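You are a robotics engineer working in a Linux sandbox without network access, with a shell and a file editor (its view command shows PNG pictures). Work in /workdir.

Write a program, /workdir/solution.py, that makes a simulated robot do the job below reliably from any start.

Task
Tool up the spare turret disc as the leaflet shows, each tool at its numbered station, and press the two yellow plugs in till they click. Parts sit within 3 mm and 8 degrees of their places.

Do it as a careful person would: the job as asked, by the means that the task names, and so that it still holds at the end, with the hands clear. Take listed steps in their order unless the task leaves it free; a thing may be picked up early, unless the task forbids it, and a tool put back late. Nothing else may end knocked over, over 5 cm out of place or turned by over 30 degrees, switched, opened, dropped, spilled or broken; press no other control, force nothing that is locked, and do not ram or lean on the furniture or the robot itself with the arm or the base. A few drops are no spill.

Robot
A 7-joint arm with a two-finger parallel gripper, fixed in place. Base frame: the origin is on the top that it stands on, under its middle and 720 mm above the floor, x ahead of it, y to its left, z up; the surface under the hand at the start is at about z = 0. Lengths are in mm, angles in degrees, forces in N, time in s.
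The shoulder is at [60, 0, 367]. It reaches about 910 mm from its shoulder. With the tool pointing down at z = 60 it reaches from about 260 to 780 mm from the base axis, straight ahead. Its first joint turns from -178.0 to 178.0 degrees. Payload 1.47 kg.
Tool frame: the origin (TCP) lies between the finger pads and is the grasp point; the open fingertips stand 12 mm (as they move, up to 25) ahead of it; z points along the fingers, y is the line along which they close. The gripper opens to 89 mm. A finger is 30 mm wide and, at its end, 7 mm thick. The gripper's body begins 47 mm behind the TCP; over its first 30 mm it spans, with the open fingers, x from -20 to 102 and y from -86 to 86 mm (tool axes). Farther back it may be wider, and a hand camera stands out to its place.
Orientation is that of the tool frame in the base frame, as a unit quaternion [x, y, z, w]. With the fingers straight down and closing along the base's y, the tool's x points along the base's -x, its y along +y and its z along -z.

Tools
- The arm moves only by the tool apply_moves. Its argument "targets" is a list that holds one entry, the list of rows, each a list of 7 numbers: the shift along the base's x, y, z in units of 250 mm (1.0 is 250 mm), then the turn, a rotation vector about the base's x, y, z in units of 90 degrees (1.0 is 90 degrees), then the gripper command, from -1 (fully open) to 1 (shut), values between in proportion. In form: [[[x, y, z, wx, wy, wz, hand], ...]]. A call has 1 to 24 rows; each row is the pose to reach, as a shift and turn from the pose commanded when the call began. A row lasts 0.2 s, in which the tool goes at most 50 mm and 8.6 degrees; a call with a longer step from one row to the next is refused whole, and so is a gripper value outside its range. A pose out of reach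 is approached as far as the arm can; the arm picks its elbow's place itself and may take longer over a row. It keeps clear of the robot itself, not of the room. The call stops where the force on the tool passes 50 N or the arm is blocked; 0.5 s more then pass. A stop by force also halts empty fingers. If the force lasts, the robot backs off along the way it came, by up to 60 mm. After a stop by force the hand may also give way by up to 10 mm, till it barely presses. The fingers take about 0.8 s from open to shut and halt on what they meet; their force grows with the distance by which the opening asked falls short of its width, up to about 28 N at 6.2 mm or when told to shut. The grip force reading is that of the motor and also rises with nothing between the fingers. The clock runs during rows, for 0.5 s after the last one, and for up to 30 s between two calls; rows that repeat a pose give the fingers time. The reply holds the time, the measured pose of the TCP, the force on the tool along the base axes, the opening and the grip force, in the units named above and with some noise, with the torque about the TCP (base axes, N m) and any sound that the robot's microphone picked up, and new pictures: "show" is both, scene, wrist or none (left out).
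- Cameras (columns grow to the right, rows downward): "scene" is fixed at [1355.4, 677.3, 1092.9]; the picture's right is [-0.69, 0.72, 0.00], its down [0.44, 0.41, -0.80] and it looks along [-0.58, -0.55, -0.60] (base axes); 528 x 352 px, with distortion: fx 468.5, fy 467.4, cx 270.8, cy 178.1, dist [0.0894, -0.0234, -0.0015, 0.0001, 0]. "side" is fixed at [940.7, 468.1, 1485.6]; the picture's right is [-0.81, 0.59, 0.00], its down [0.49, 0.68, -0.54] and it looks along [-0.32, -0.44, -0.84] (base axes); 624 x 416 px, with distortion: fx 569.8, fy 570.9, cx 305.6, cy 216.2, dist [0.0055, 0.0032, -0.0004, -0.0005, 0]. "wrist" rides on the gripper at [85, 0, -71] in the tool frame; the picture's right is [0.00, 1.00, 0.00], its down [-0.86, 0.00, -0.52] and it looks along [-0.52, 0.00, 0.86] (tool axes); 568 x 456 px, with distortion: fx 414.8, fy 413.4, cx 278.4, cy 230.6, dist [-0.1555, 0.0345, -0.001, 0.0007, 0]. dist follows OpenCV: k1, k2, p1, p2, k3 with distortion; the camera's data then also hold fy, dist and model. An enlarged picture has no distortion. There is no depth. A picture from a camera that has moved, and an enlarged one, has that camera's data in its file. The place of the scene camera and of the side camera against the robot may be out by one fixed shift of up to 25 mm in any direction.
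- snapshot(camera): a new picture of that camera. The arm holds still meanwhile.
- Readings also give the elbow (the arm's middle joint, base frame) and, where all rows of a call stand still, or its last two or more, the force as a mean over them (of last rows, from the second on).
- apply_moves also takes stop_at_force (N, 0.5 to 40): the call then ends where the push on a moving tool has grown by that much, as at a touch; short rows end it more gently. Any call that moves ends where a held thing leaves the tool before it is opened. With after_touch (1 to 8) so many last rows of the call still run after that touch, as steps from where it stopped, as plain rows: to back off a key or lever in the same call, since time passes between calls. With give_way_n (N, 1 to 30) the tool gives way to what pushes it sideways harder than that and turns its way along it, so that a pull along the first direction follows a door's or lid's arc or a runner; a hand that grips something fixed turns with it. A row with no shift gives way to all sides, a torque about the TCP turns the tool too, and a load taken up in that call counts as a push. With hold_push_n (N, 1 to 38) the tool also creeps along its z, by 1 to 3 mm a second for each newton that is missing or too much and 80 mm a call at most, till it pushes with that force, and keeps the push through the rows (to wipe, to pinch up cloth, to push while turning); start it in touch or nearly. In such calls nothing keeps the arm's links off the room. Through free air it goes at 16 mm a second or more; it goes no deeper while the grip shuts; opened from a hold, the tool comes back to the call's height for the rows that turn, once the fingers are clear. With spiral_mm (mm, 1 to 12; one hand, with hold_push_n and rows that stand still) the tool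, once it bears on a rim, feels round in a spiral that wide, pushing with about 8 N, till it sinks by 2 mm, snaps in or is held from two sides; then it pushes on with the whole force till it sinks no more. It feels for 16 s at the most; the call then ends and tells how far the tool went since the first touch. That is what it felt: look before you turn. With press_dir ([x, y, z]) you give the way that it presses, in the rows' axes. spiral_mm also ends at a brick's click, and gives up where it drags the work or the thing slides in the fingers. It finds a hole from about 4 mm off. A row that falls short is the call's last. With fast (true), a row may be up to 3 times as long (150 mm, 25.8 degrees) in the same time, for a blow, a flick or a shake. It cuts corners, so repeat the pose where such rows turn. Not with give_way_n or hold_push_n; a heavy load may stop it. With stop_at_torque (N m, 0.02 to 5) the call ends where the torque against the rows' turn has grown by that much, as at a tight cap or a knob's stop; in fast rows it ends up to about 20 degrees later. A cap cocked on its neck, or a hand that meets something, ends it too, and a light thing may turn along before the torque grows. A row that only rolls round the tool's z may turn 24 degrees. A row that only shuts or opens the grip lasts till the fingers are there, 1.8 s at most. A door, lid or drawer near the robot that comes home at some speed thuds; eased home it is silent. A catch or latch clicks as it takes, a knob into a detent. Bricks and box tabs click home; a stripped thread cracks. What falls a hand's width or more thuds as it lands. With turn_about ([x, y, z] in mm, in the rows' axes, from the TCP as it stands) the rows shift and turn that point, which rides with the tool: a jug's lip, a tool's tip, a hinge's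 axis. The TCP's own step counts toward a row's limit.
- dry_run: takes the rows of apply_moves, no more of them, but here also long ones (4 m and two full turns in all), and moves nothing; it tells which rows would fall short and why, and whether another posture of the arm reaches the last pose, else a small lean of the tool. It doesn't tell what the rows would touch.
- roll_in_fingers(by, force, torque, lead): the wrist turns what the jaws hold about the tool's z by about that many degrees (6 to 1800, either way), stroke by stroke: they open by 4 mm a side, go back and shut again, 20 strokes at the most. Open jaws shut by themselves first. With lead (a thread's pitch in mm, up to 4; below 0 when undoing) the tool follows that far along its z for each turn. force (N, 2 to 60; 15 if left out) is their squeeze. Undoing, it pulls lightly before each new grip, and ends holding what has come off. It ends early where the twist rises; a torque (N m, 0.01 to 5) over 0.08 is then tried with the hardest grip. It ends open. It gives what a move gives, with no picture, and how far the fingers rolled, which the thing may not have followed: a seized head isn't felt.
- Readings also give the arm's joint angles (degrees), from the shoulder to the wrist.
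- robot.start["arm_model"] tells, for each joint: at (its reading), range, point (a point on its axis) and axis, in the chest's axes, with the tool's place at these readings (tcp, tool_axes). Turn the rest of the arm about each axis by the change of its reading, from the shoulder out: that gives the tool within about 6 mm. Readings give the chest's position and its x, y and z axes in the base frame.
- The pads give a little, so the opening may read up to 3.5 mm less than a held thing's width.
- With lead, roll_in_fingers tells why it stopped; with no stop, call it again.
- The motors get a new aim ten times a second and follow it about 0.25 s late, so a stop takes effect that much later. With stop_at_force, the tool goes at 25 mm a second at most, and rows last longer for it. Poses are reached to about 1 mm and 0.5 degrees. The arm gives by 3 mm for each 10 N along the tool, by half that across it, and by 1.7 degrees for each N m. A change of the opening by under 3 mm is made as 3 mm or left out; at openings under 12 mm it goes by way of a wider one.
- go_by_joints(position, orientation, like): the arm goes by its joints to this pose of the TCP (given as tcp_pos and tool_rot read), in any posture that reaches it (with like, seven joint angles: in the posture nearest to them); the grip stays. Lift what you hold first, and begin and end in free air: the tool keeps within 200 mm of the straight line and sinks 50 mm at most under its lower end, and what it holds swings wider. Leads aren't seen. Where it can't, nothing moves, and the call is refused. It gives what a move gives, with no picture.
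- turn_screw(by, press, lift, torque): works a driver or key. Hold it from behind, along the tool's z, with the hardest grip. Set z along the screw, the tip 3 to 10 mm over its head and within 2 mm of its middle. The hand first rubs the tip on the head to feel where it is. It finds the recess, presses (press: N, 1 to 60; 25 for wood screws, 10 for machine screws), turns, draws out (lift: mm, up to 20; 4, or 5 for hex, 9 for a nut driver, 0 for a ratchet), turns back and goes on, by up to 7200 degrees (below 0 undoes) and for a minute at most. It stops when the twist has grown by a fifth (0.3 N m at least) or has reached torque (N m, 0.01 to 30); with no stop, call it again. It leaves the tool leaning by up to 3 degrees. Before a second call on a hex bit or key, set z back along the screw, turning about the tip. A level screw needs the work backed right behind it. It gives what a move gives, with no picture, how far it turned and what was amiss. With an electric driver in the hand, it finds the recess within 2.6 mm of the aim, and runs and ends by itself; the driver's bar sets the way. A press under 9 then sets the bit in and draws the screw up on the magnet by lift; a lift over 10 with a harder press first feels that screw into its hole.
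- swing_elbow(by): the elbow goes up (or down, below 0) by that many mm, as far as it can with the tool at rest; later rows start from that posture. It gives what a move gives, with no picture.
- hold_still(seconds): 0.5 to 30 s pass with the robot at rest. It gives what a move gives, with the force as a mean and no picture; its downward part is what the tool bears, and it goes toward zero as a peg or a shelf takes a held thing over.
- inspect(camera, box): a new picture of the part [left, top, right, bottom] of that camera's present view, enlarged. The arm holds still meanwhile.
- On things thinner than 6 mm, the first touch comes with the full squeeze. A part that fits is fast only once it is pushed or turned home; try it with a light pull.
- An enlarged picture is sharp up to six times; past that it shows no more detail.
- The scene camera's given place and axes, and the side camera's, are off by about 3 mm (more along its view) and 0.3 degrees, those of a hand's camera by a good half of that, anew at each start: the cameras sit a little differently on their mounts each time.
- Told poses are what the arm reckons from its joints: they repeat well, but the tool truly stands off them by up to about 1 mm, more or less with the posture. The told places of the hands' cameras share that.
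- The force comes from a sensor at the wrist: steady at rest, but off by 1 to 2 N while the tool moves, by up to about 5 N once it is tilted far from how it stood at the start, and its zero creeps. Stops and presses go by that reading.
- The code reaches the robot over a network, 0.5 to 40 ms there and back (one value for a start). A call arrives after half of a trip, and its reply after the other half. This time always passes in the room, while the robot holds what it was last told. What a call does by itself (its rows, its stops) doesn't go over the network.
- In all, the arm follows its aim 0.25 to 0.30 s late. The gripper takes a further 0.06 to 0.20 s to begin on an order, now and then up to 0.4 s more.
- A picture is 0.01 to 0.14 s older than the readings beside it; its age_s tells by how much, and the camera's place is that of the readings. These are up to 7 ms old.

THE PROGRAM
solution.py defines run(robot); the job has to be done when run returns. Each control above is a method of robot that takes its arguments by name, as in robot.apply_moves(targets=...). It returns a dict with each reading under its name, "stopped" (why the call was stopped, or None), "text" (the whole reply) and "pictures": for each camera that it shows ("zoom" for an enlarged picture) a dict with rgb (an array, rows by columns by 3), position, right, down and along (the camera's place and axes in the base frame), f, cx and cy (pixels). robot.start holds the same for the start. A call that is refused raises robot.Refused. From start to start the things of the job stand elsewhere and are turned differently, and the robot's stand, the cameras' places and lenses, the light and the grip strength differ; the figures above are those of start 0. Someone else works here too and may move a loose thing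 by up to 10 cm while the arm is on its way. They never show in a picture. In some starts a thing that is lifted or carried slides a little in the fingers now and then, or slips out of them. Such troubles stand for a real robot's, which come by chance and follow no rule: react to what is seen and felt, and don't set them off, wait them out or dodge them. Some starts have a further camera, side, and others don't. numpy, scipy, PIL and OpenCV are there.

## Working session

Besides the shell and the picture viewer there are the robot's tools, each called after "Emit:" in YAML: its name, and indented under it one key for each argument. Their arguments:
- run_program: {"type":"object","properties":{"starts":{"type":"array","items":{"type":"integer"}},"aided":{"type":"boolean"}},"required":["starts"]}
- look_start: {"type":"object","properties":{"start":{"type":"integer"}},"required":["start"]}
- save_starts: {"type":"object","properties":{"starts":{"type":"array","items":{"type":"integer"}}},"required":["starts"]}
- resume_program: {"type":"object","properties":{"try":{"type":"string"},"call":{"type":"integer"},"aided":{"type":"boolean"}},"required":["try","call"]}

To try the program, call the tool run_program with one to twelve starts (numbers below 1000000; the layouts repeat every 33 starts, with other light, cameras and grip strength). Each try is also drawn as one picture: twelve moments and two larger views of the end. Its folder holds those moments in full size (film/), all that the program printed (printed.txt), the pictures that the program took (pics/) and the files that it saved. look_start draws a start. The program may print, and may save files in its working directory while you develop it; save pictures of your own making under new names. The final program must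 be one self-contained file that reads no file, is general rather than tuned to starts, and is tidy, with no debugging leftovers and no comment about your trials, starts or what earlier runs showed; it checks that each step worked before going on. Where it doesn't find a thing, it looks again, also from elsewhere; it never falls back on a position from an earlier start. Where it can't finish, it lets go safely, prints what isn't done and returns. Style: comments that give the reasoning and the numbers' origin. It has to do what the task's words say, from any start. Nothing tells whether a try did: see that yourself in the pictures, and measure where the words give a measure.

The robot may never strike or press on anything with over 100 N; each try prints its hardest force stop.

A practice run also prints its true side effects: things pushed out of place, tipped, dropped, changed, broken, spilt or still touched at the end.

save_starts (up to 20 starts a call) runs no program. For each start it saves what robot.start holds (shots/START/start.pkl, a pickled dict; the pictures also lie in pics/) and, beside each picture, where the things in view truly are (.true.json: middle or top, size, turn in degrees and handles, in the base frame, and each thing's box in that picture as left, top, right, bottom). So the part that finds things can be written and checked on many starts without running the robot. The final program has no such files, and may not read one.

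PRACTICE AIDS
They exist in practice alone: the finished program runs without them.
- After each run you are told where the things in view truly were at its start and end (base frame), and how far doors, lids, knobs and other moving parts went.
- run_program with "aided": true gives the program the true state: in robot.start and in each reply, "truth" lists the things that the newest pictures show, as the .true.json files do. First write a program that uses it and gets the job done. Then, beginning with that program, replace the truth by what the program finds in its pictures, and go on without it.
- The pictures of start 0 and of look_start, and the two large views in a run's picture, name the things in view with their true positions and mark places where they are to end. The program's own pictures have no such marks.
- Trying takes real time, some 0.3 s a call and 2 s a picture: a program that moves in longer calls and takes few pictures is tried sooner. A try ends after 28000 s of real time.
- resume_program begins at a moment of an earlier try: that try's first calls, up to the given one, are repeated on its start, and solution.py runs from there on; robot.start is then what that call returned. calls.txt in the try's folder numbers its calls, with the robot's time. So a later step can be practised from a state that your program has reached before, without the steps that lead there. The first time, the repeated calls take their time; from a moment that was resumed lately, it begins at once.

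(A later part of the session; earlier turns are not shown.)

```bash
cd /workdir; cat src/20_models.py src/35_scene.py
```

```text
# -------------------------------------------------- what the things look like

# Each finish as mean and spread of its colour against the table's wood (see Picture.colours):
# first as it looks when lit from above, then in shade or on a side that mirrors the table.
FINISHES = {
    "wood": [((0.0, 0.0, 0.0), (0.13, 0.02, 0.03)), ((-0.35, 0.01, -0.02), (0.22, 0.045, 0.045))],
    "alu": [((0.42, -0.19, -0.3), (0.13, 0.04, 0.025))],
    "aluside": [((-0.3, -0.13, -0.2), (0.2, 0.07, 0.06))],
    "paper": [((0.28, -0.14, -0.23), (0.15, 0.02, 0.02)), ((-0.3, -0.16, -0.24), (0.45, 0.06, 0.06))],
    "orange": [((0.0, 0.31, 0.2), (0.11, 0.08, 0.08)), ((-0.7, 0.42, 0.35), (0.28, 0.1, 0.13))],
    "slate": [((-0.14, -0.25, -0.34), (0.12, 0.025, 0.02))],
    "iron": [((-0.45, -0.33, -0.36), (0.18, 0.04, 0.03)), ((0.2, -0.2, -0.31), (0.25, 0.04, 0.03))],
    "dark": [((-0.95, -0.17, -0.27), (0.22, 0.04, 0.035))],
    "hole": [((-1.1, 0.1, 0.0), (0.28, 0.35, 0.35))],
    "black": [((-0.65, -0.21, -0.31), (0.32, 0.035, 0.03)), ((-1.05, -0.05, -0.14), (0.16, 0.09, 0.07))],
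    "steel": [((0.0, -0.21, -0.3), (0.3, 0.04, 0.03)), ((-0.4, -0.09, -0.14), (0.17, 0.055, 0.05)),
              ((-0.3, -0.05, -0.06), (0.12, 0.04, 0.05))],
    "brass": [((0.08, -0.01, 0.45), (0.2, 0.06, 0.15)), ((-0.62, 0.11, 0.58), (0.22, 0.09, 0.17))],
    "yellow": [((0.1, -0.06, 0.55), (0.13, 0.06, 0.17)), ((-0.3, 0.05, 1.0), (0.25, 0.07, 0.3))],
    "any": [],
}
PAINT = {name: k for k, name in enumerate(FINISHES)}

# All sizes below were measured with the hand's camera and by touch.

DISC_TOP = 50.0
STATION_RADIUS, PIN_RADIUS, NUMBER_RADIUS = 90.0, 107.0, 53.0


def on_disc(station, radius=STATION_RADIUS):
    """Stations count anticlockwise from the disc's x axis."""
    return turn(Z, 45 * (station - 1)) @ (radius, 0, DISC_TOP)


DISC = Shape([block((-114, 114), (-114, 114), (0, 8), "iron"),
              Piece([ring(135, z, n=8) for z in (8, DISC_TOP)], ["aluside", "aluside", "alu"]),
              Lathe([(36.3, DISC_TOP), (36.3, 54.2)], "alu")],
             [Mark(on_disc(k), 8.8, "any", 30) for k in range(1, 9)]
             + [Mark(on_disc(k, PIN_RADIUS), 3.5, "any", 10) for k in (2, 6)], step=6)
HOLDER_RACK = Shape([block((-128, 128), (-75.5, 75.5), (0, 36), "orange")],
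                    [Mark((x, y, 36), 9, "hole", 30) for x in (-99, -33, 33, 99) for y in (-40, 40)]
                    + [Mark((x, 57 * np.sign(x), 36), 3.5, "any", 10) for x in (-99, -33, 33, 99)], step=6)
TOOL_RACK = Shape([block((-108, 108), (-62, 62), (0, 32), ["dark", "dark", "slate"])],
                  [Mark((x, y, 32), r, "hole", 26.5) for x in (-84, -28, 28, 84) for y, r in ((-36, 6.8), (36, 10.8))],
                  step=6)


def sign_board(half_width, foot, back, top, depth, toe):
    """A printed board that faces along y and leans back, with the room that its stand takes."""
    xs = (-half_width, half_width)
    return Shape([Piece([rectangle(xs, (-3, 0), foot), rectangle(xs, (-back - 3, -back), top)], "paper"),
                  Piece([rectangle(xs, (-depth, -4), 0), rectangle(xs, (-back - 5, -back - 4), top - 2)], "any"),
                  block(xs, (-depth, toe), (0, foot), "any")], step=8)


LEAFLET = sign_board(210, 1, 152, 265, 193, 0)
TOOL_LIST = sign_board(125, 15, 107, 230, 125, 15)

# The plate that the arm stands on, the arm's foot and the mast behind it, in the base frame.
MOUNT = Shape([block((-148, 139), (-134, 221), (0, 102), "any"), Lathe([(66, 100), (66, 400)], "any", (60, 0)),
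               Lathe([(50, 100), (50, 400)], "any", (-100, 170))])


@dataclass(eq=False)
class Hold:
    """Two opposite sides that the pads can take, with points half-way between the places that they touch."""
    axis: np.ndarray
    width: float
    points: np.ndarray


def round_hold(radius, low, high):
    return Hold(Y, 2 * radius, grid([0], [0], np.arange(low + 0.5, high)))


def end_hold(length, radius):
    return Hold(Z, length, ring(radius, length / 2))


class Kind(Shape):
    """A kind of loose part.  Its origin is at its foot and z runs along its axis.

    `rests` are the directions that point up when it lies or leans, as (tilt from z, heading).
    `twins` are the turns that leave its bulk as it was: end for end or, for a block, those of a cube.
    """

    def __init__(self, name, paint, pieces, marks=(), *, holds, rests, turned=True):
        super().__init__(pieces, marks)
        self.name, self.paint, self.holds, self.turned = name, paint, holds, turned
        self.rests = [swing(turn(Z, toward) @ turn(Y, tilt) @ Z, Z) for tilt, toward in [(0, 0), *rests]]
        self.length = self.corners[:, 2].max()
        points, _, paints, _ = self.skin
        self.heart = points[paints == PAINT[paint]].mean(0)
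        turns = turn(X, [180]) if turned else Rotation.create_group("O").as_matrix()
        self.twins = pose(self.heart, turns[turns.trace(axis1=1, axis2=2) < 2.9]) @ pose(-self.heart)

    def oddness(self, poses):
        """The share of its evidence that a pose forfeits: most parts stand upright, and few are between rests."""
        off = angle_between(poses[:, None, 2, :3], np.array(self.rests)[:, 2]) if not self.turned else abs(
            angle_between(poses[:, None, 2, :3], Z) - angle_between(np.array(self.rests)[:, 2], Z))
        return 0.06 * (off[:, 0] > 20) + np.minimum(off.min(1), 10) / 200


def drill(name, paint, length, point):
    return Kind(name, paint, [Lathe([(5, 0), (6, 1), (6, length - point), (0.3, length)], paint)],
                holds=[round_hold(6, 1, length - point)], rests=[(90, 0)])


SHANK = Lathe([(6.5, 0), (8, 1.5), (8, 30)], "steel")
PLUG = Kind("plug", "yellow",
            [Lathe([(7, 0), (8, 1), (8, 14)], "yellow"), Lathe([(16, 14), (16, 18)], "yellow"),
             Lathe([(9, 18), (9, 33), (8, 34)], "yellow")],
            holds=[round_hold(9, 18, 33), round_hold(16, 14, 18), round_hold(8, 1, 14)],
            rests=[(60, 0), (115, 0), (180, 0)])
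SQUARE = Kind("square holder", "black",
              [SHANK, block((-20, 22), (-18, 18), (30, 64), "black"), Lathe([(3, 22), (3, 30)], "steel", (17, 0)),
               block((22, 44.5), (-5.8, 5.8), (50, 62), "steel"),
               prism([(35, 0), (42.5, -4.5), (50, 0), (42.5, 4.5)], 62, 65, "brass")],
              [Mark((x, 0, 64), 4.2, "steel") for x in (-9.5, 9.5)],
              holds=[Hold(Y, 36, grid(range(-19, 22, 4), [0], range(31, 64, 4))),
                     Hold(X, 42, grid([1], range(-16, 17, 4), range(31, 64, 4)))],
              rests=[(90, 0), (90, 90), (90, -90), (54, 180), (180, 0)], turned=False)
ROUND = Kind("round holder", "black",
             [SHANK, Lathe([(20, 30), (20, 62.5), (18.5, 64)], ["black", "black", "steel", "black"])],
             [Mark((0, 0, 64), 11.8, "steel"), Mark((0, 0, 64), 10.3, "black", 28)],
             holds=[round_hold(20, 30, 62), round_hold(8, 2, 30)], rests=[(40, 0), (90, 0), (180, 0)])
SLEEVE = Kind("sleeve", "brass",
              [Lathe([(9, 0), (10, 1), (10, 26)], "brass"), Lathe([(14, 26), (14, 37), (13, 38)], "brass")],
              [Mark((0, 0, 38), 6.6, "hole", 40)],
              holds=[round_hold(14, 26, 37), round_hold(10, 1, 26), end_hold(38, 8)], rests=[(81, 0), (180, 0)])
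COUNTERSINK = Kind("countersink", "steel",
                   [Lathe([(5, 0), (6, 1), (6, 64)], "steel"),
                    Lathe([(6, 64), (12.5, 67), (12.5, 73), (0.3, 87)], "steel")],
                   holds=[round_hold(12.5, 67, 73), round_hold(6, 1, 64)], rests=[(84, 0)])
SPOT_DRILL = drill("spot drill", "steel", 79, 6)
TAP = Kind("thread tap", "black",
           [Lathe([(5, 0), (6, 1), (6, 65)], "black"), Lathe([(4.8, 65), (4.8, 76)], "black"),
            Lathe([(6, 76), (6, 98), (4.5, 102)], "black")],
           holds=[round_hold(6, 1, 98)], rests=[(90, 0)])
TWIST_DRILL = drill("twist drill", "brass", 121, 4)
KINDS = [PLUG, SQUARE, ROUND, SLEEVE, COUNTERSINK, SPOT_DRILL, TAP, TWIST_DRILL]


@lru_cache
def hand_shape(gap):
    """The gripper at this opening, in the tool frame, up to the wrist; all but the fingers 3 mm too large."""
    tip = finger_tip(gap)
    inner, closed = gap / 2, 89 - gap
    knuckle_y, knuckle_z = 86 - 0.35 * closed, -68 + 0.38 * closed
    pieces = [block((-28, 28), (-54, 54), (-75, -44), "any"), block((-40, 40), (-54, 54), (-155, -72), "any"),
              Piece([ring(47, z, n=8) for z in (-290, -155)], "any"), block((-59, -32), (-25, 25), (-121, -77), "any"),
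              block((72, 111), (-16, 16), (-102, -62), "any"), block((35, 88), (-16, 16), (-128, -82), "any")]
    for side in (1, -1):
        def span(a, b):
            return sorted((side * a, side * b))
        pieces += [block((-15, 15), span(inner, inner + 7), (tip - 38, tip), "any"),
                   block((-11, 11), span(inner + 7, inner + 14.5), (tip - 50, tip - 8), "any"),
                   Piece([rectangle((-14, 14), span(20, knuckle_y), knuckle_z - 8),
                          rectangle((-14, 14), span(inner + 3, inner + 20), tip - 38)], "any")]
    return Shape(pieces)


def finger_tip(gap):
    """How far the tips stand ahead of the TCP: the fingers swing on 55 mm links."""
    return np.sqrt(55 ** 2 - (35.5 - (89 - gap) / 2) ** 2) - 30


def open_pads():
    """The pads of the open hand, in the tool frame; all is masked but the two edges that stand against the bench."""
    pieces = []
    for side in (1, -1):
        pieces += [block((-14.6, 15), sorted((side * 44.5, side * 46)), (-25, 10.85), "black"),
                   block((-14.59, 15), sorted((side * 45, side * 52)), (-34, 10.84), "any"),
                   block((10, 17), sorted((side * 43, side * 52)), (-34, 13), "any"),
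                   block((-17, 17), sorted((side * 43, side * 52)), (-34, -19), "any")]
    return Shape(pieces, step=1.5)


# ----------------------------------------------------------------- the scene

def find_table(pictures):
    """The table as the rectangle round the largest stretch of wood at z = 0."""
    cells = cells_over((-1200, -1200), (1200, 1200), 10)
    votes = np.zeros(cells.shape[:2])
    for picture in pictures:
        window = Window(picture, [Body(MOUNT, np.eye(4))])
        index, shows = window.look_up(place(inverse(picture.pose), np.dstack([cells, 0 * votes])))
        wooden = likelihoods(window.colours())[PAINT["wood"]] > 3
        votes += shows * np.where(wooden[index], 1, -0.4)
    wood = cv2.morphologyEx((votes > 0).astype(np.uint8), cv2.MORPH_OPEN, np.ones((4, 4)))
    count, labels, stats, _ = cv2.connectedComponentsWithStats(wood)
    if count < 2:
        return None
    top = np.isin(labels, 1 + np.flatnonzero(stats[1:, cv2.CC_STAT_AREA] > 0.15 * stats[1:, cv2.CC_STAT_AREA].max()))
    (x, y), (length, width), angle = cv2.minAreaRect(cells[top].astype(np.float32))
    length, width = length / 2 - 30, width / 2 - 30  # short of the edges, where the floor shows
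    slab = block((-length, length), (-width, width), (-30, 0), "wood")
    return Body(Shape([slab]), pose((x, y, 0), turn(Z, angle)))


def find_fixture(shape, plan, cells, pictures, bodies):
    """A large thing that stands flat on the table, sought round the broadest patches of its paint in a plan."""
    broad = cv2.GaussianBlur(np.maximum(plan, 0), (0, 0), 5)
    spots = [spot for spot in peaks(broad, cells, 0.2)
             if all(b.shape.distance(place(inverse(b.pose), (*spot, 20))) > 10 for b in bodies)]
    found = []
    for spot in spots[:3]:
        about = np.array([*spot, shape.middle[2]])
        windows = windows_on(pictures, bodies, about, shape.radius + 90)
        x, y, yaw = grid(range(-90, 91, 30), range(-90, 91, 30), range(0, 360, 15)).T
        seeds = pose(np.column_stack([x, y, 0 * x]) + about, turn(Z, yaw)) @ pose(-shape.middle)
        seeds = seeds[np.argsort(-evidence(shape, seeds, windows, 3)[0])[:10]]
        found.append(climb(shape, seeds, windows, (12, 12, 0, 0, 0, 6)))
    return max(found, key=lambda f: f[1], default=(None, 0, 0))


def read_numbers(disc, pictures):
    """The disc turned so that its x axis points to station 1, and the lead of that reading over the next.

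    The printed numbers are compared with drawn ones.  All stand upright for someone at station 1.
    """
    size, scale = 48, 0.5
    drawn = np.zeros((8, size, size), np.uint8)
    for k, digit in enumerate(drawn):
        cv2.putText(digit, str(k + 1), (10, 39), cv2.FONT_HERSHEY_SIMPLEX, 1.45, 255, 4)
    drawn = cv2.GaussianBlur(np.hstack(drawn).astype(np.float32), (0, 0), 2)
    patch = np.dstack([*(np.mgrid[:size, :size] - size / 2) * scale, np.zeros((size, size))])
    spots = np.hstack([patch + on_disc(k, NUMBER_RADIUS) for k in range(1, 9)])
    turns = [disc.pose @ pose(rot=turn(Z, 45 * k)) for k in range(8)]
    agreement = []
    for T in turns:
        views = [log_colours(cv2.remap(p.smooth, np.float32(p.pixels(place(T, spots))), None, cv2.INTER_LINEAR, None,
                                       cv2.BORDER_REPLICATE))[..., 0] - p.wood[0] for p in pictures]
        agreement.append(np.corrcoef(drawn.ravel(), -np.median(views, axis=0).ravel())[0, 1])
    return Body(DISC, turns[np.argmax(agreement)]), np.diff(np.sort(agreement))[-1]


def holes_of(bodies):
    """The middle and radius of each hole's mouth."""
    return [(place(b.pose, mark.at), mark.radius) for b in bodies for mark in b.shape.marks if mark.depth > 20]


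def resting_poses(kind, spot, holes):
    """Groups of poses in which a part may lie round a spot: one for each way to rest, one for holes."""
    groups = []
    for rest in kind.rests:
        plain = kind.turned and abs(rest[2, 2]) > 0.99
        shifts = np.linspace(-10, 10, 7 if plain else 3)
        x, y, yaw = grid(shifts, shifts, [0] if plain else range(0, 360, 18)).T
        groups.append(pose(np.column_stack([x + spot[0], y + spot[1], 0 * x]), turn(Z, yaw) @ rest) @ pose(-kind.heart))
    return groups + [pose(mouth, turn(Z, np.arange(0, 360, 360 if kind.turned else 10)))
                     for mouth, _ in holes if norm(mouth[:2] - spot[:2]) < 25]


def sharpened(body, windows):
    """The part fitted to the pictures' edges, and the share that match.  One nearly on end is taken to be quite so."""
    fitted, matched, _ = fit_edges(body, windows, (3, 3, 2, 4, 4, 5), (7, 5, 4, 3, 2))
    axis = fitted.pose[:3, 2]
    if abs(axis[2]) > np.cos(np.radians(3.5)):
        righting = np.concatenate([np.zeros(3), rotation_vector(swing(axis, Z * np.sign(axis[2])))])
        fitted = Body(body.shape, nudged(fitted.pose, fitted.middle, righting))
        fitted, matched, _ = fit_edges(fitted, windows, (2, 2, 1, 0, 0, 3), (3, 2, 2))
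    return Body(body.shape, fitted.pose, body.agreement), matched


LOOK_ALIKES = {paint: [kind for kind in KINDS if kind.paint in paints]
               for paints in (("brass", "yellow"), ("black", "steel")) for paint in paints}


class Scene:
    """What is known of the bench: the fixtures, the loose parts, and the parts seated in the disc."""

    def __init__(self):
        self.fixtures, self.loose, self.seated = [Body(MOUNT, np.eye(4))], [], {}
        self.table = self.disc = None

    def firm(self):
        return [*self.fixtures, *[self.disc] * bool(self.disc), *self.seated.values()]

    def bodies(self, but=None):
        return [b for b in self.firm() + self.loose if b is not but]

    def windows(self, pictures, body, most=5):
        """Windows on a body, in which everything else is drawn."""
        return windows_on(pictures, self.bodies(but=body), body.middle, body.shape.radius + 20, most)

    def cells(self, step):
        corners = place(self.table.pose, self.table.shape.corners)
        return cells_over(corners.min(0) - 20, corners.max(0) + 20, step)

    def find_fixtures(self, pictures):
        """Looks for the table and the large things on it, and tells whether all were found."""
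        self.fixtures, self.disc, self.table = self.fixtures[:1], None, find_table(pictures)
        if not self.table:
            return False
        self.fixtures.append(self.table)
        cells, wholes = self.cells(8), [Window(picture, self.fixtures) for picture in pictures]
        sought = [(DISC, "alu", 50), (HOLDER_RACK, "orange", 35), (TOOL_RACK, "slate", 35),
                  (LEAFLET, "paper", 110), (TOOL_LIST, "paper", 110)]
        for shape, paint, height in sought:
            found, _, agreement = find_fixture(shape, plan_view(wholes, cells, [height], [paint])[0, 0], cells, pictures, self.bodies())
            note("fixture", paint, agreement) #dev
            if agreement > 0.2:
                body = Body(shape, found)
                body = fit_edges(body, self.windows(pictures, body), (8, 8, 0, 0, 0, 4), (10, 8, 6, 4, 3, 2))[0]
                if shape is DISC:
                    self.disc = body
                else:
                    self.fixtures.append(body)
        return len(self.firm()) == 2 + len(sought)

    def refit_fixtures(self, pictures):
        for k, body in list(enumerate(self.fixtures))[2:]:
            self.fixtures[k] = fit_edges(body, self.windows(pictures, body), (3, 3, 0, 0, 0, 1))[0]

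    def guesses(self, kinds, spot, windows, earlier):
        """The parts and poses that the colours at a spot speak for about equally, each with its evidence."""
        ground = Relief(self.firm(), -3)  # narrowed, so that an error of 3 mm does not set a part on an edge

        def settle(kind, poses):
            outside = np.vstack([kind.corners[::3], kind.skin[0][::4]])
            return raised(poses, -ground.room(place(poses, outside)))

        def best_of(kind, poses, count):
            poses = settle(kind, poses)
            return poses[np.argsort(-evidence(kind, poses, windows, 3)[0])[:count]]

        def climbed(kind, seeds):
            T, total, agreement = climb(kind, seeds, windows, (3, 3, 0, 4, 4, 9), partial(settle, kind), kind.oddness)
            return total, Body(kind, T, agreement)

        def leading(found):
            return [(total, body) for total, body in found if total > max(0.8 * max(t for t, _ in found), 120)]

        found = []
        for kind in kinds:
            seeds = [best_of(kind, group, 2) for group in resting_poses(kind, spot, holes_of(self.firm()))]
            seeds = np.vstack(seeds + ([earlier.pose[None]] if earlier and earlier.shape is kind else []))
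            upright = seeds[:, 2, 2] > 0.9
            found += [climbed(kind, seeds[upright]), climbed(kind, seeds[~upright])]
        found = leading(found)
        return leading(found + [climbed(body.shape, best_of(body.shape, body.pose @ body.shape.twins, 5))
                                for _, body in found if body.pose[2, 2] < 0.9 or not body.shape.turned])

    def identify(self, kinds, spot, windows, earlier=None):
        """The part that best explains what is at a spot, by colours and edges; None if nothing does."""
        best, least = None, 0
        for total, body in self.guesses(kinds, spot, windows, earlier):
            # Shadows and dark sides can pass for a lying part, hardly for an upright one.
            enough = 0.06 if body.pose[2, 2] > 0.98 else 0.2
            views = sum(evidence(body.shape, body.pose[None], [window])[0][0] > 15 for window in windows)
            on_board = Relief(self.fixtures).under(body.middle) > 60  # print is no part
            if body.agreement > 1.4 * enough and (views > 1 or earlier) and not on_board:
                body, matched = sharpened(body, windows)
                body.note = total, body.agreement, matched #dev
                if matched > max(0.3, enough / body.agreement) and total * (0.6 + matched) > least:
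                    best, least = body, total * (0.6 + matched)
        return best

    def find_parts(self, pictures, cells):
        """Adds the parts that these pictures show on a grid of places and that are not yet known.

        Plain paints come first; steel mirrors what is round it, so it is sought in what is left.
        """
        def likely(windows, cells):
            layers = plan_view(windows, cells, (10, 30, 50, 72), paints).max(0)
            return np.max([cv2.GaussianBlur(layer, (0, 0), 1.0) for layer in layers], axis=0)

        for paints, rivals in ((["brass", "yellow"], []), (["black"], ["steel"]), (["steel"], [])):
            wholes = (Window(picture, self.bodies(), cells=300) for picture in pictures)
            for spot in peaks(likely(wholes, cells), cells, 0.15)[:16]:
                windows = windows_on(pictures, self.bodies(), np.array([*spot, 40]), 95)
                if windows and likely(windows, cells_over(spot - 8, spot + 9, 4)).max() > 0.15:
                    body = self.identify([kind for kind in KINDS if kind.paint in paints + rivals], spot, windows)
                    self.loose += [body] * bool(body)

    def revise(self, pictures, about, reach):
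        """Brings what is known within `reach` of a place up to date with close pictures of it."""
        for earlier in [body for body in self.loose if norm((body.middle - about)[:2]) < reach]:
            windows = windows_on(pictures, self.bodies(but=earlier), earlier.middle, 85)
            if windows and agreement_of(earlier, windows)[1] > 250:
                self.loose.remove(earlier)
                body = self.identify(LOOK_ALIKES[earlier.shape.paint], earlier.middle, windows, earlier)
                self.loose += [body] * bool(body)
        self.find_parts(pictures, cells_over(about - reach, about + reach, 4))
```

```bash
cd /workdir; cat src/10_geom.py
```

```text
import itertools
import re
from dataclasses import dataclass, field
from functools import cached_property, lru_cache, partial

import cv2
import numpy as np
from scipy.spatial.transform import Rotation, Slerp

# Lengths are in mm, angles in degrees, forces in N.  A pose is a 4x4 matrix.

# ------------------------------------------------------------------ geometry

X, Y, Z = np.eye(3)


def pose(at=(0, 0, 0), rot=np.eye(3)):
    """One pose, or a stack of them."""
    at = np.asarray(at, float)
    T = np.zeros((*np.broadcast_shapes(at.shape[:-1], rot.shape[:-2]), 4, 4))
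    T[..., :3, :3], T[..., :3, 3], T[..., 3, 3] = rot, at, 1
    return T


def turn(axis, angle=1.0):
    """The rotation about `axis` by `angle` times its length; either may be a stack."""
    vector = np.asarray(axis, float) * np.asarray(angle, float)[..., None]
    return Rotation.from_rotvec(vector.reshape(-1, 3), degrees=True).as_matrix().reshape(*vector.shape, 3)


def rotation_vector(R):
    return Rotation.from_matrix(R).as_rotvec(degrees=True)


def swing(a, b):
    """The least rotation that takes the unit vector a to b."""
    axis = np.cross(a, b)
    return turn(unit(axis) if norm(axis) > 1e-6 else Y, angle_between(a, b))


def inverse(T):
    back = np.swapaxes(T[..., :3, :3], -1, -2)
    return pose(-(back @ T[..., :3, 3:])[..., 0], back)


def place(T, points):
    """Points as the pose, or each pose of a stack, puts them."""
    points = np.asarray(points, float)
    if points.ndim == 1:
        return T[..., :3, :3] @ points + T[..., :3, 3]
    return points @ np.swapaxes(T[..., :3, :3], -1, -2) + T[..., None, :3, 3]


def nudged(T, about, twist):
    """The pose turned round the point `about` by the rotation vector twist[3:] and shifted by twist[:3]."""
    R = turn(twist[..., 3:])
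    return pose(about + twist[..., :3] - (R @ about[..., None])[..., 0], R) @ T


def raised(T, by):
    return pose(np.multiply.outer(by, Z)) @ T


def norm(v):
    return np.sqrt(np.einsum("...k,...k", v, v))


def unit(v):
    return v / np.maximum(norm(v), 1e-9)[..., None]


def angle_between(a, b):
    return np.degrees(np.arccos(np.clip((a * b).sum(-1), -1, 1)))


def heading(v):
    return np.degrees(np.arctan2(v[..., 1], v[..., 0]))


def wrap(angle):
    return (angle + 180) % 360 - 180


def grid(*axes):
    return np.array(list(itertools.product(*axes)), float)


def in_lots(items, size):
    """Splits an array evenly, so that what is worked out for each lot stays small."""
    return np.array_split(items, -(-len(items) // size)) if len(items) else []


def ring(radius, z, at=(0, 0), n=24):
    a = (np.arange(n) + 0.5) * 2 * np.pi / n
    return np.column_stack([at[0] + radius * np.cos(a), at[1] + radius * np.sin(a), np.full(n, z)])


def spread_directions(n):
    """Unit vectors spread evenly over the sphere, on a golden-angle spiral."""
    z, a = 1 - (2 * np.arange(n) + 1) / n, np.arange(n) * np.pi * (3 - 5 ** 0.5)
    return np.column_stack([np.sqrt(1 - z * z) * np.cos(a), np.sqrt(1 - z * z) * np.sin(a), z])


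DIRECTIONS = spread_directions(160)


class Piece:
    """A convex solid: a skin over a stack of rings, each counter-clockwise from above.

    `paints` names the finish of the bottom, of each band between two rings, and of the top.
    """
    bulge = 1.0

    def __init__(self, rings, paints):
        self.rings = rings = np.asarray(rings, float)
        paints = [paints] * (len(rings) + 1) if isinstance(paints, str) else paints
        ahead = np.roll(rings, -1, axis=1)
        quads = np.stack([rings[:-1], ahead[:-1], ahead[1:], rings[1:]], axis=2)
        self.normals = unit(np.cross(ahead[1:] - rings[:-1], rings[1:] - ahead[:-1]))
        self.caps = [unit(np.cross(r[1] - r[0], r[2] - r[1])) * s for r, s in ((rings[0], -1), (rings[-1], 1))]
        self.faces = [(rings[0][::-1], self.caps[0], paints[0]), (rings[-1], self.caps[1], paints[-1])]
        for band, normals, paint in zip(quads, self.normals, paints[1:]):
            self.faces += [(quad, normal, paint) for quad, normal in zip(band, normals)]
        self.planes = np.array([[*normal, -normal @ corners[0]] for corners, normal, _ in self.faces])
        self.paints = np.array([PAINT[paint] for *_, paint in self.faces])
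        self.corners = rings.reshape(-1, 3)
        self.middle = self.corners.mean(0)
        self.radius = norm(self.corners - self.middle).max()

    def distance(self, points):
        """Signed distance; too small off the edges, which errs on the safe side."""
        return (self.planes[:, :3] @ points.reshape(-1, 3).T + self.planes[:, 3:]).max(0).reshape(points.shape[:-1])

    def cast(self, starts, rays):
        """How many of its lengths each ray goes till it meets the piece (inf if never), and each face's plane."""
        rate = self.planes[:, :3] @ np.atleast_2d(rays).T + 1e-12
        reach = -(self.planes[:, :3] @ np.atleast_2d(starts).T + self.planes[:, 3:]) / rate
        entries = np.where(rate < 0, reach, -np.inf)
        near, far = entries.max(0), np.where(rate > 0, reach, np.inf).min(0)
        return np.where((near < far) & (near > 0), near, np.inf), entries

    def edges(self):
        """Each edge's two ends and the normals of the two faces that meet there."""
        count = self.rings.shape[1]
        around = [np.tile(self.caps[0], (count, 1)), *self.normals, np.tile(self.caps[1], (count, 1))]
        for k, corners in enumerate(self.rings):
            corners = corners + (corners - corners.mean(0)) * (self.bulge - 1)
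            yield from zip(corners, np.roll(corners, -1, axis=0), around[k], around[k + 1])
        for k, normals in enumerate(self.normals):
            yield from zip(self.rings[k], self.rings[k + 1], normals, np.roll(normals, 1, axis=0))


class Lathe(Piece):
    """A convex turned solid, from its outline as (radius, height) pairs."""
    bulge = 1 / np.cos(np.pi / 24)  # puts the middles of a ring's 24 sides on the true circle

    def __init__(self, outline, paints, at=(0, 0)):
        super().__init__([ring(r, z, at) for r, z in outline], paints)
        self.at = at
        outline = np.array(outline, float)
        out = unit(np.diff(outline, axis=0)[:, ::-1] * [1, -1])
        self.lines = [(*n, -n @ p) for n, p in zip(out, outline)]
        self.low, self.high = outline[0, 1], outline[-1, 1]

    def distance(self, points):
        r, z = np.hypot(points[..., 0] - self.at[0], points[..., 1] - self.at[1]), points[..., 2]
        d = np.maximum(self.low - z, z - self.high)
        for nr, nz, offset in self.lines:
            d = np.maximum(d, nr * r + nz * z + offset)
        return d


def prism(outline, low, high, paints):
    return Piece([[(x, y, z) for x, y in outline] for z in (low, high)], paints)


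def rectangle(xs, ys, z):
    return [(xs[0], ys[0], z), (xs[1], ys[0], z), (xs[1], ys[1], z), (xs[0], ys[1], z)]


def block(xs, ys, zs, paints):
    return Piece([rectangle(xs, ys, z) for z in zs], paints)


@dataclass
class Mark:
    """A round patch on an upper face: a screw head, a chamfer or, with a depth, a hole."""
    at: tuple
    radius: float
    paint: str
    depth: float = 0

    def covers(self, points):
        off = points - self.at
        return (norm(off[..., :2]) < self.radius) & (abs(off[..., 2]) < 1)


class Shape:
    """Convex pieces and marks, with the points on their edges and faces that pictures are matched to."""

    def __init__(self, pieces, marks=(), step=2.5):
        self.pieces, self.marks, self.step = pieces, marks, step
        self.corners = np.vstack([p.corners for p in pieces])
        self.middle = (self.corners.min(0) + self.corners.max(0)) / 2
        self.radius = norm(self.corners - self.middle).max()

    def distance(self, points):
        return np.min([p.distance(points) for p in self.pieces], axis=0)

    def hidden(self, points, ways):
        """Which points the shape itself hides from someone looking back along `ways`."""
        steps = np.geomspace(1.2, 2 * self.radius, 14)
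        return self.distance(points[..., None, :] + steps[:, None] * ways[..., None, :]).min(-1) < -0.25

    def marked(self, points, paints):
        for mark in self.marks:
            paints = np.where(mark.covers(points), PAINT[mark.paint], paints)
        return paints

    def surface(self, count, paints):
        """Evenly strewn points of the outside: places, normals, paints, and the area that each stands for."""
        fans = [(corners[0], b, c, normal, np.full(3, PAINT[paint])) for piece in self.pieces
                for corners, normal, paint in piece.faces if paint in paints for b, c in zip(corners[1:], corners[2:])]
        a, b, c, normals, paints = np.array(fans).transpose(1, 0, 2)
        areas = np.cumsum(norm(np.cross(b - a, c - a))) / 2
        along = (np.arange(count) + 0.5) / count * areas[-1]
        k = np.searchsorted(areas, along)
        out = np.sqrt((areas[k] - along) / np.diff(areas, prepend=0)[k])[:, None]
        across = (np.arange(count) * 0.618034 % 1)[:, None]
        points = a[k] + out * ((b - a)[k] + across * (c - b)[k])
        keep = self.distance(points + 0.3 * normals[k]) > 0
        paints = self.marked(points, paints[k, 0].astype(int))
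        return points[keep], normals[k][keep], paints[keep], areas[-1] / count

    @cached_property
    def skin(self):
        """The surface points, and for each of DIRECTIONS the area that they show to it unhidden."""
        points, normals, paints, area = self.surface(520, set(PAINT) - {"any"})
        return points, normals, paints, area * ~np.array([self.hidden(points, way[None]) for way in DIRECTIONS])

    @cached_property
    def shell(self):
        """Points along the edges and over the faces, about 4 mm apart, for telling what it would touch."""
        edges = [np.linspace(a, b, int(norm(b - a) / 4) + 2) for piece in self.pieces for a, b, *_ in piece.edges()]
        points = np.vstack([self.corners, *edges, self.surface(700, PAINT)[0]])
        points = points[np.unique(points // 3, axis=0, return_index=True)[1]]
        return points[self.distance(points) > -0.5]

    @cached_property
    def edge_rows(self):
        edges = [edge for piece in self.pieces if piece.faces[1][2] != "any" for edge in piece.edges()]
        for mark in self.marks:
            rim = ring(mark.radius * Lathe.bulge, mark.at[2], mark.at)
            edges += [(a, b, Z, Z) for a, b in zip(rim, np.roll(rim, -1, axis=0))]
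        rows = []
        for a, b, one, other in edges:
            length = norm(b - a)
            count = int(length / self.step + 0.71) or 1
            # Facets of a round face meet at 15 degrees; they show as an edge only in outline.
            crease = not 1e-3 < angle_between(one, other) < 20
            rows += [[*(a + (b - a) * (k + 0.5) / count), *((b - a) / length), *one, *other, crease, length / count]
                     for k in range(count)]
        return np.array(rows)

    def seen_edges(self, eye):
        """Points, directions and lengths of the edges that show from `eye`, in the shape's frame."""
        rows = self.edge_rows
        ways = unit(eye - rows[:, :3])
        one, other = (ways * rows[:, 6:9]).sum(1), (ways * rows[:, 9:12]).sum(1)
        shows = (one * other < 0) | ((rows[:, 12] > 0) & (np.maximum(one, other) > 0))
        rows, ways = rows[shows], ways[shows]
        rows = rows[~self.hidden(rows[:, :3], ways)]
        return rows[:, :3], rows[:, 3:6], rows[:, 13]


@dataclass(eq=False)
class Body:
    """A shape at a pose.  A body that has moved is replaced by a new one."""
    shape: Shape
    pose: np.ndarray
    agreement: float = 1.0  # how well the pictures bore it out
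    patches: dict = field(default_factory=dict)

    @property
    def middle(self):
        return place(self.pose, self.shape.middle)

    def patch(self, margin):
        """Its height on a 1 mm grid, widened by `margin` (narrowed if below 0), and that grid's first cell."""
        if 0 not in self.patches:
            corners = place(self.pose, self.shape.corners)[:, :2]
            low, high = np.floor(corners.min(0)).astype(int), np.ceil(corners.max(0)).astype(int) + 1
            sky = 1000.0
            starts = place(inverse(self.pose), np.dstack([*np.mgrid[low[0]:high[0], low[1]:high[1]], np.full(high - low, sky)]))
            down = -self.pose[2, :3]
            fall = np.concatenate([np.min([piece.cast(some, down)[0] for piece in self.shape.pieces], axis=0)
                                   for some in in_lots(starts.reshape(-1, 3), 4000)]).reshape(high - low).clip(max=sky)
            heights = sky - fall
            for mark in self.shape.marks:
                heights[mark.covers(starts + fall[..., None] * down)] -= mark.depth
            self.patches[0] = heights.astype(np.float32), low
        if margin not in self.patches:
            (heights, low), pad = self.patches[0], abs(margin)
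            brush = cv2.getStructuringElement(cv2.MORPH_ELLIPSE, (2 * pad + 1,) * 2)
            self.patches[margin] = (cv2.dilate if margin > 0 else cv2.erode)(np.pad(heights, pad), brush), low - pad
        return self.patches[margin]


class Relief:
    """The height of some bodies over the table.

    Near things the hand only ever moves straight up and down, so whatever is above it is clear all the way.
    """

    def __init__(self, bodies, margin=0):
        patches = [body.patch(margin) for body in bodies if body.shape.corners[:, 2].max() > 0]  # all but the table
        bounds = np.array([end for patch, low in patches for end in (low, low + patch.shape)] or [(0, 0)])
        self.low = bounds.min(0) - 1  # a rim of bare table stands for all that lies outside
        self.heights = np.zeros(bounds.max(0) + 1 - self.low, np.float32)
        for patch, low in patches:
            there = self.heights[tuple(map(slice, low - self.low, low - self.low + patch.shape))]
            np.maximum(there, patch, out=there)

    def under(self, points):
        cells = [(points[..., k] + (0.5 - self.low[k])).astype(int) for k in (0, 1)]
        return self.heights.take(np.ravel_multi_index(cells, self.heights.shape, mode="clip"))

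    def room(self, points):
        """How far a cloud of points, or each of a stack, can sink before it touches."""
        return (points[..., 2] - self.under(points)).min(-1)
```

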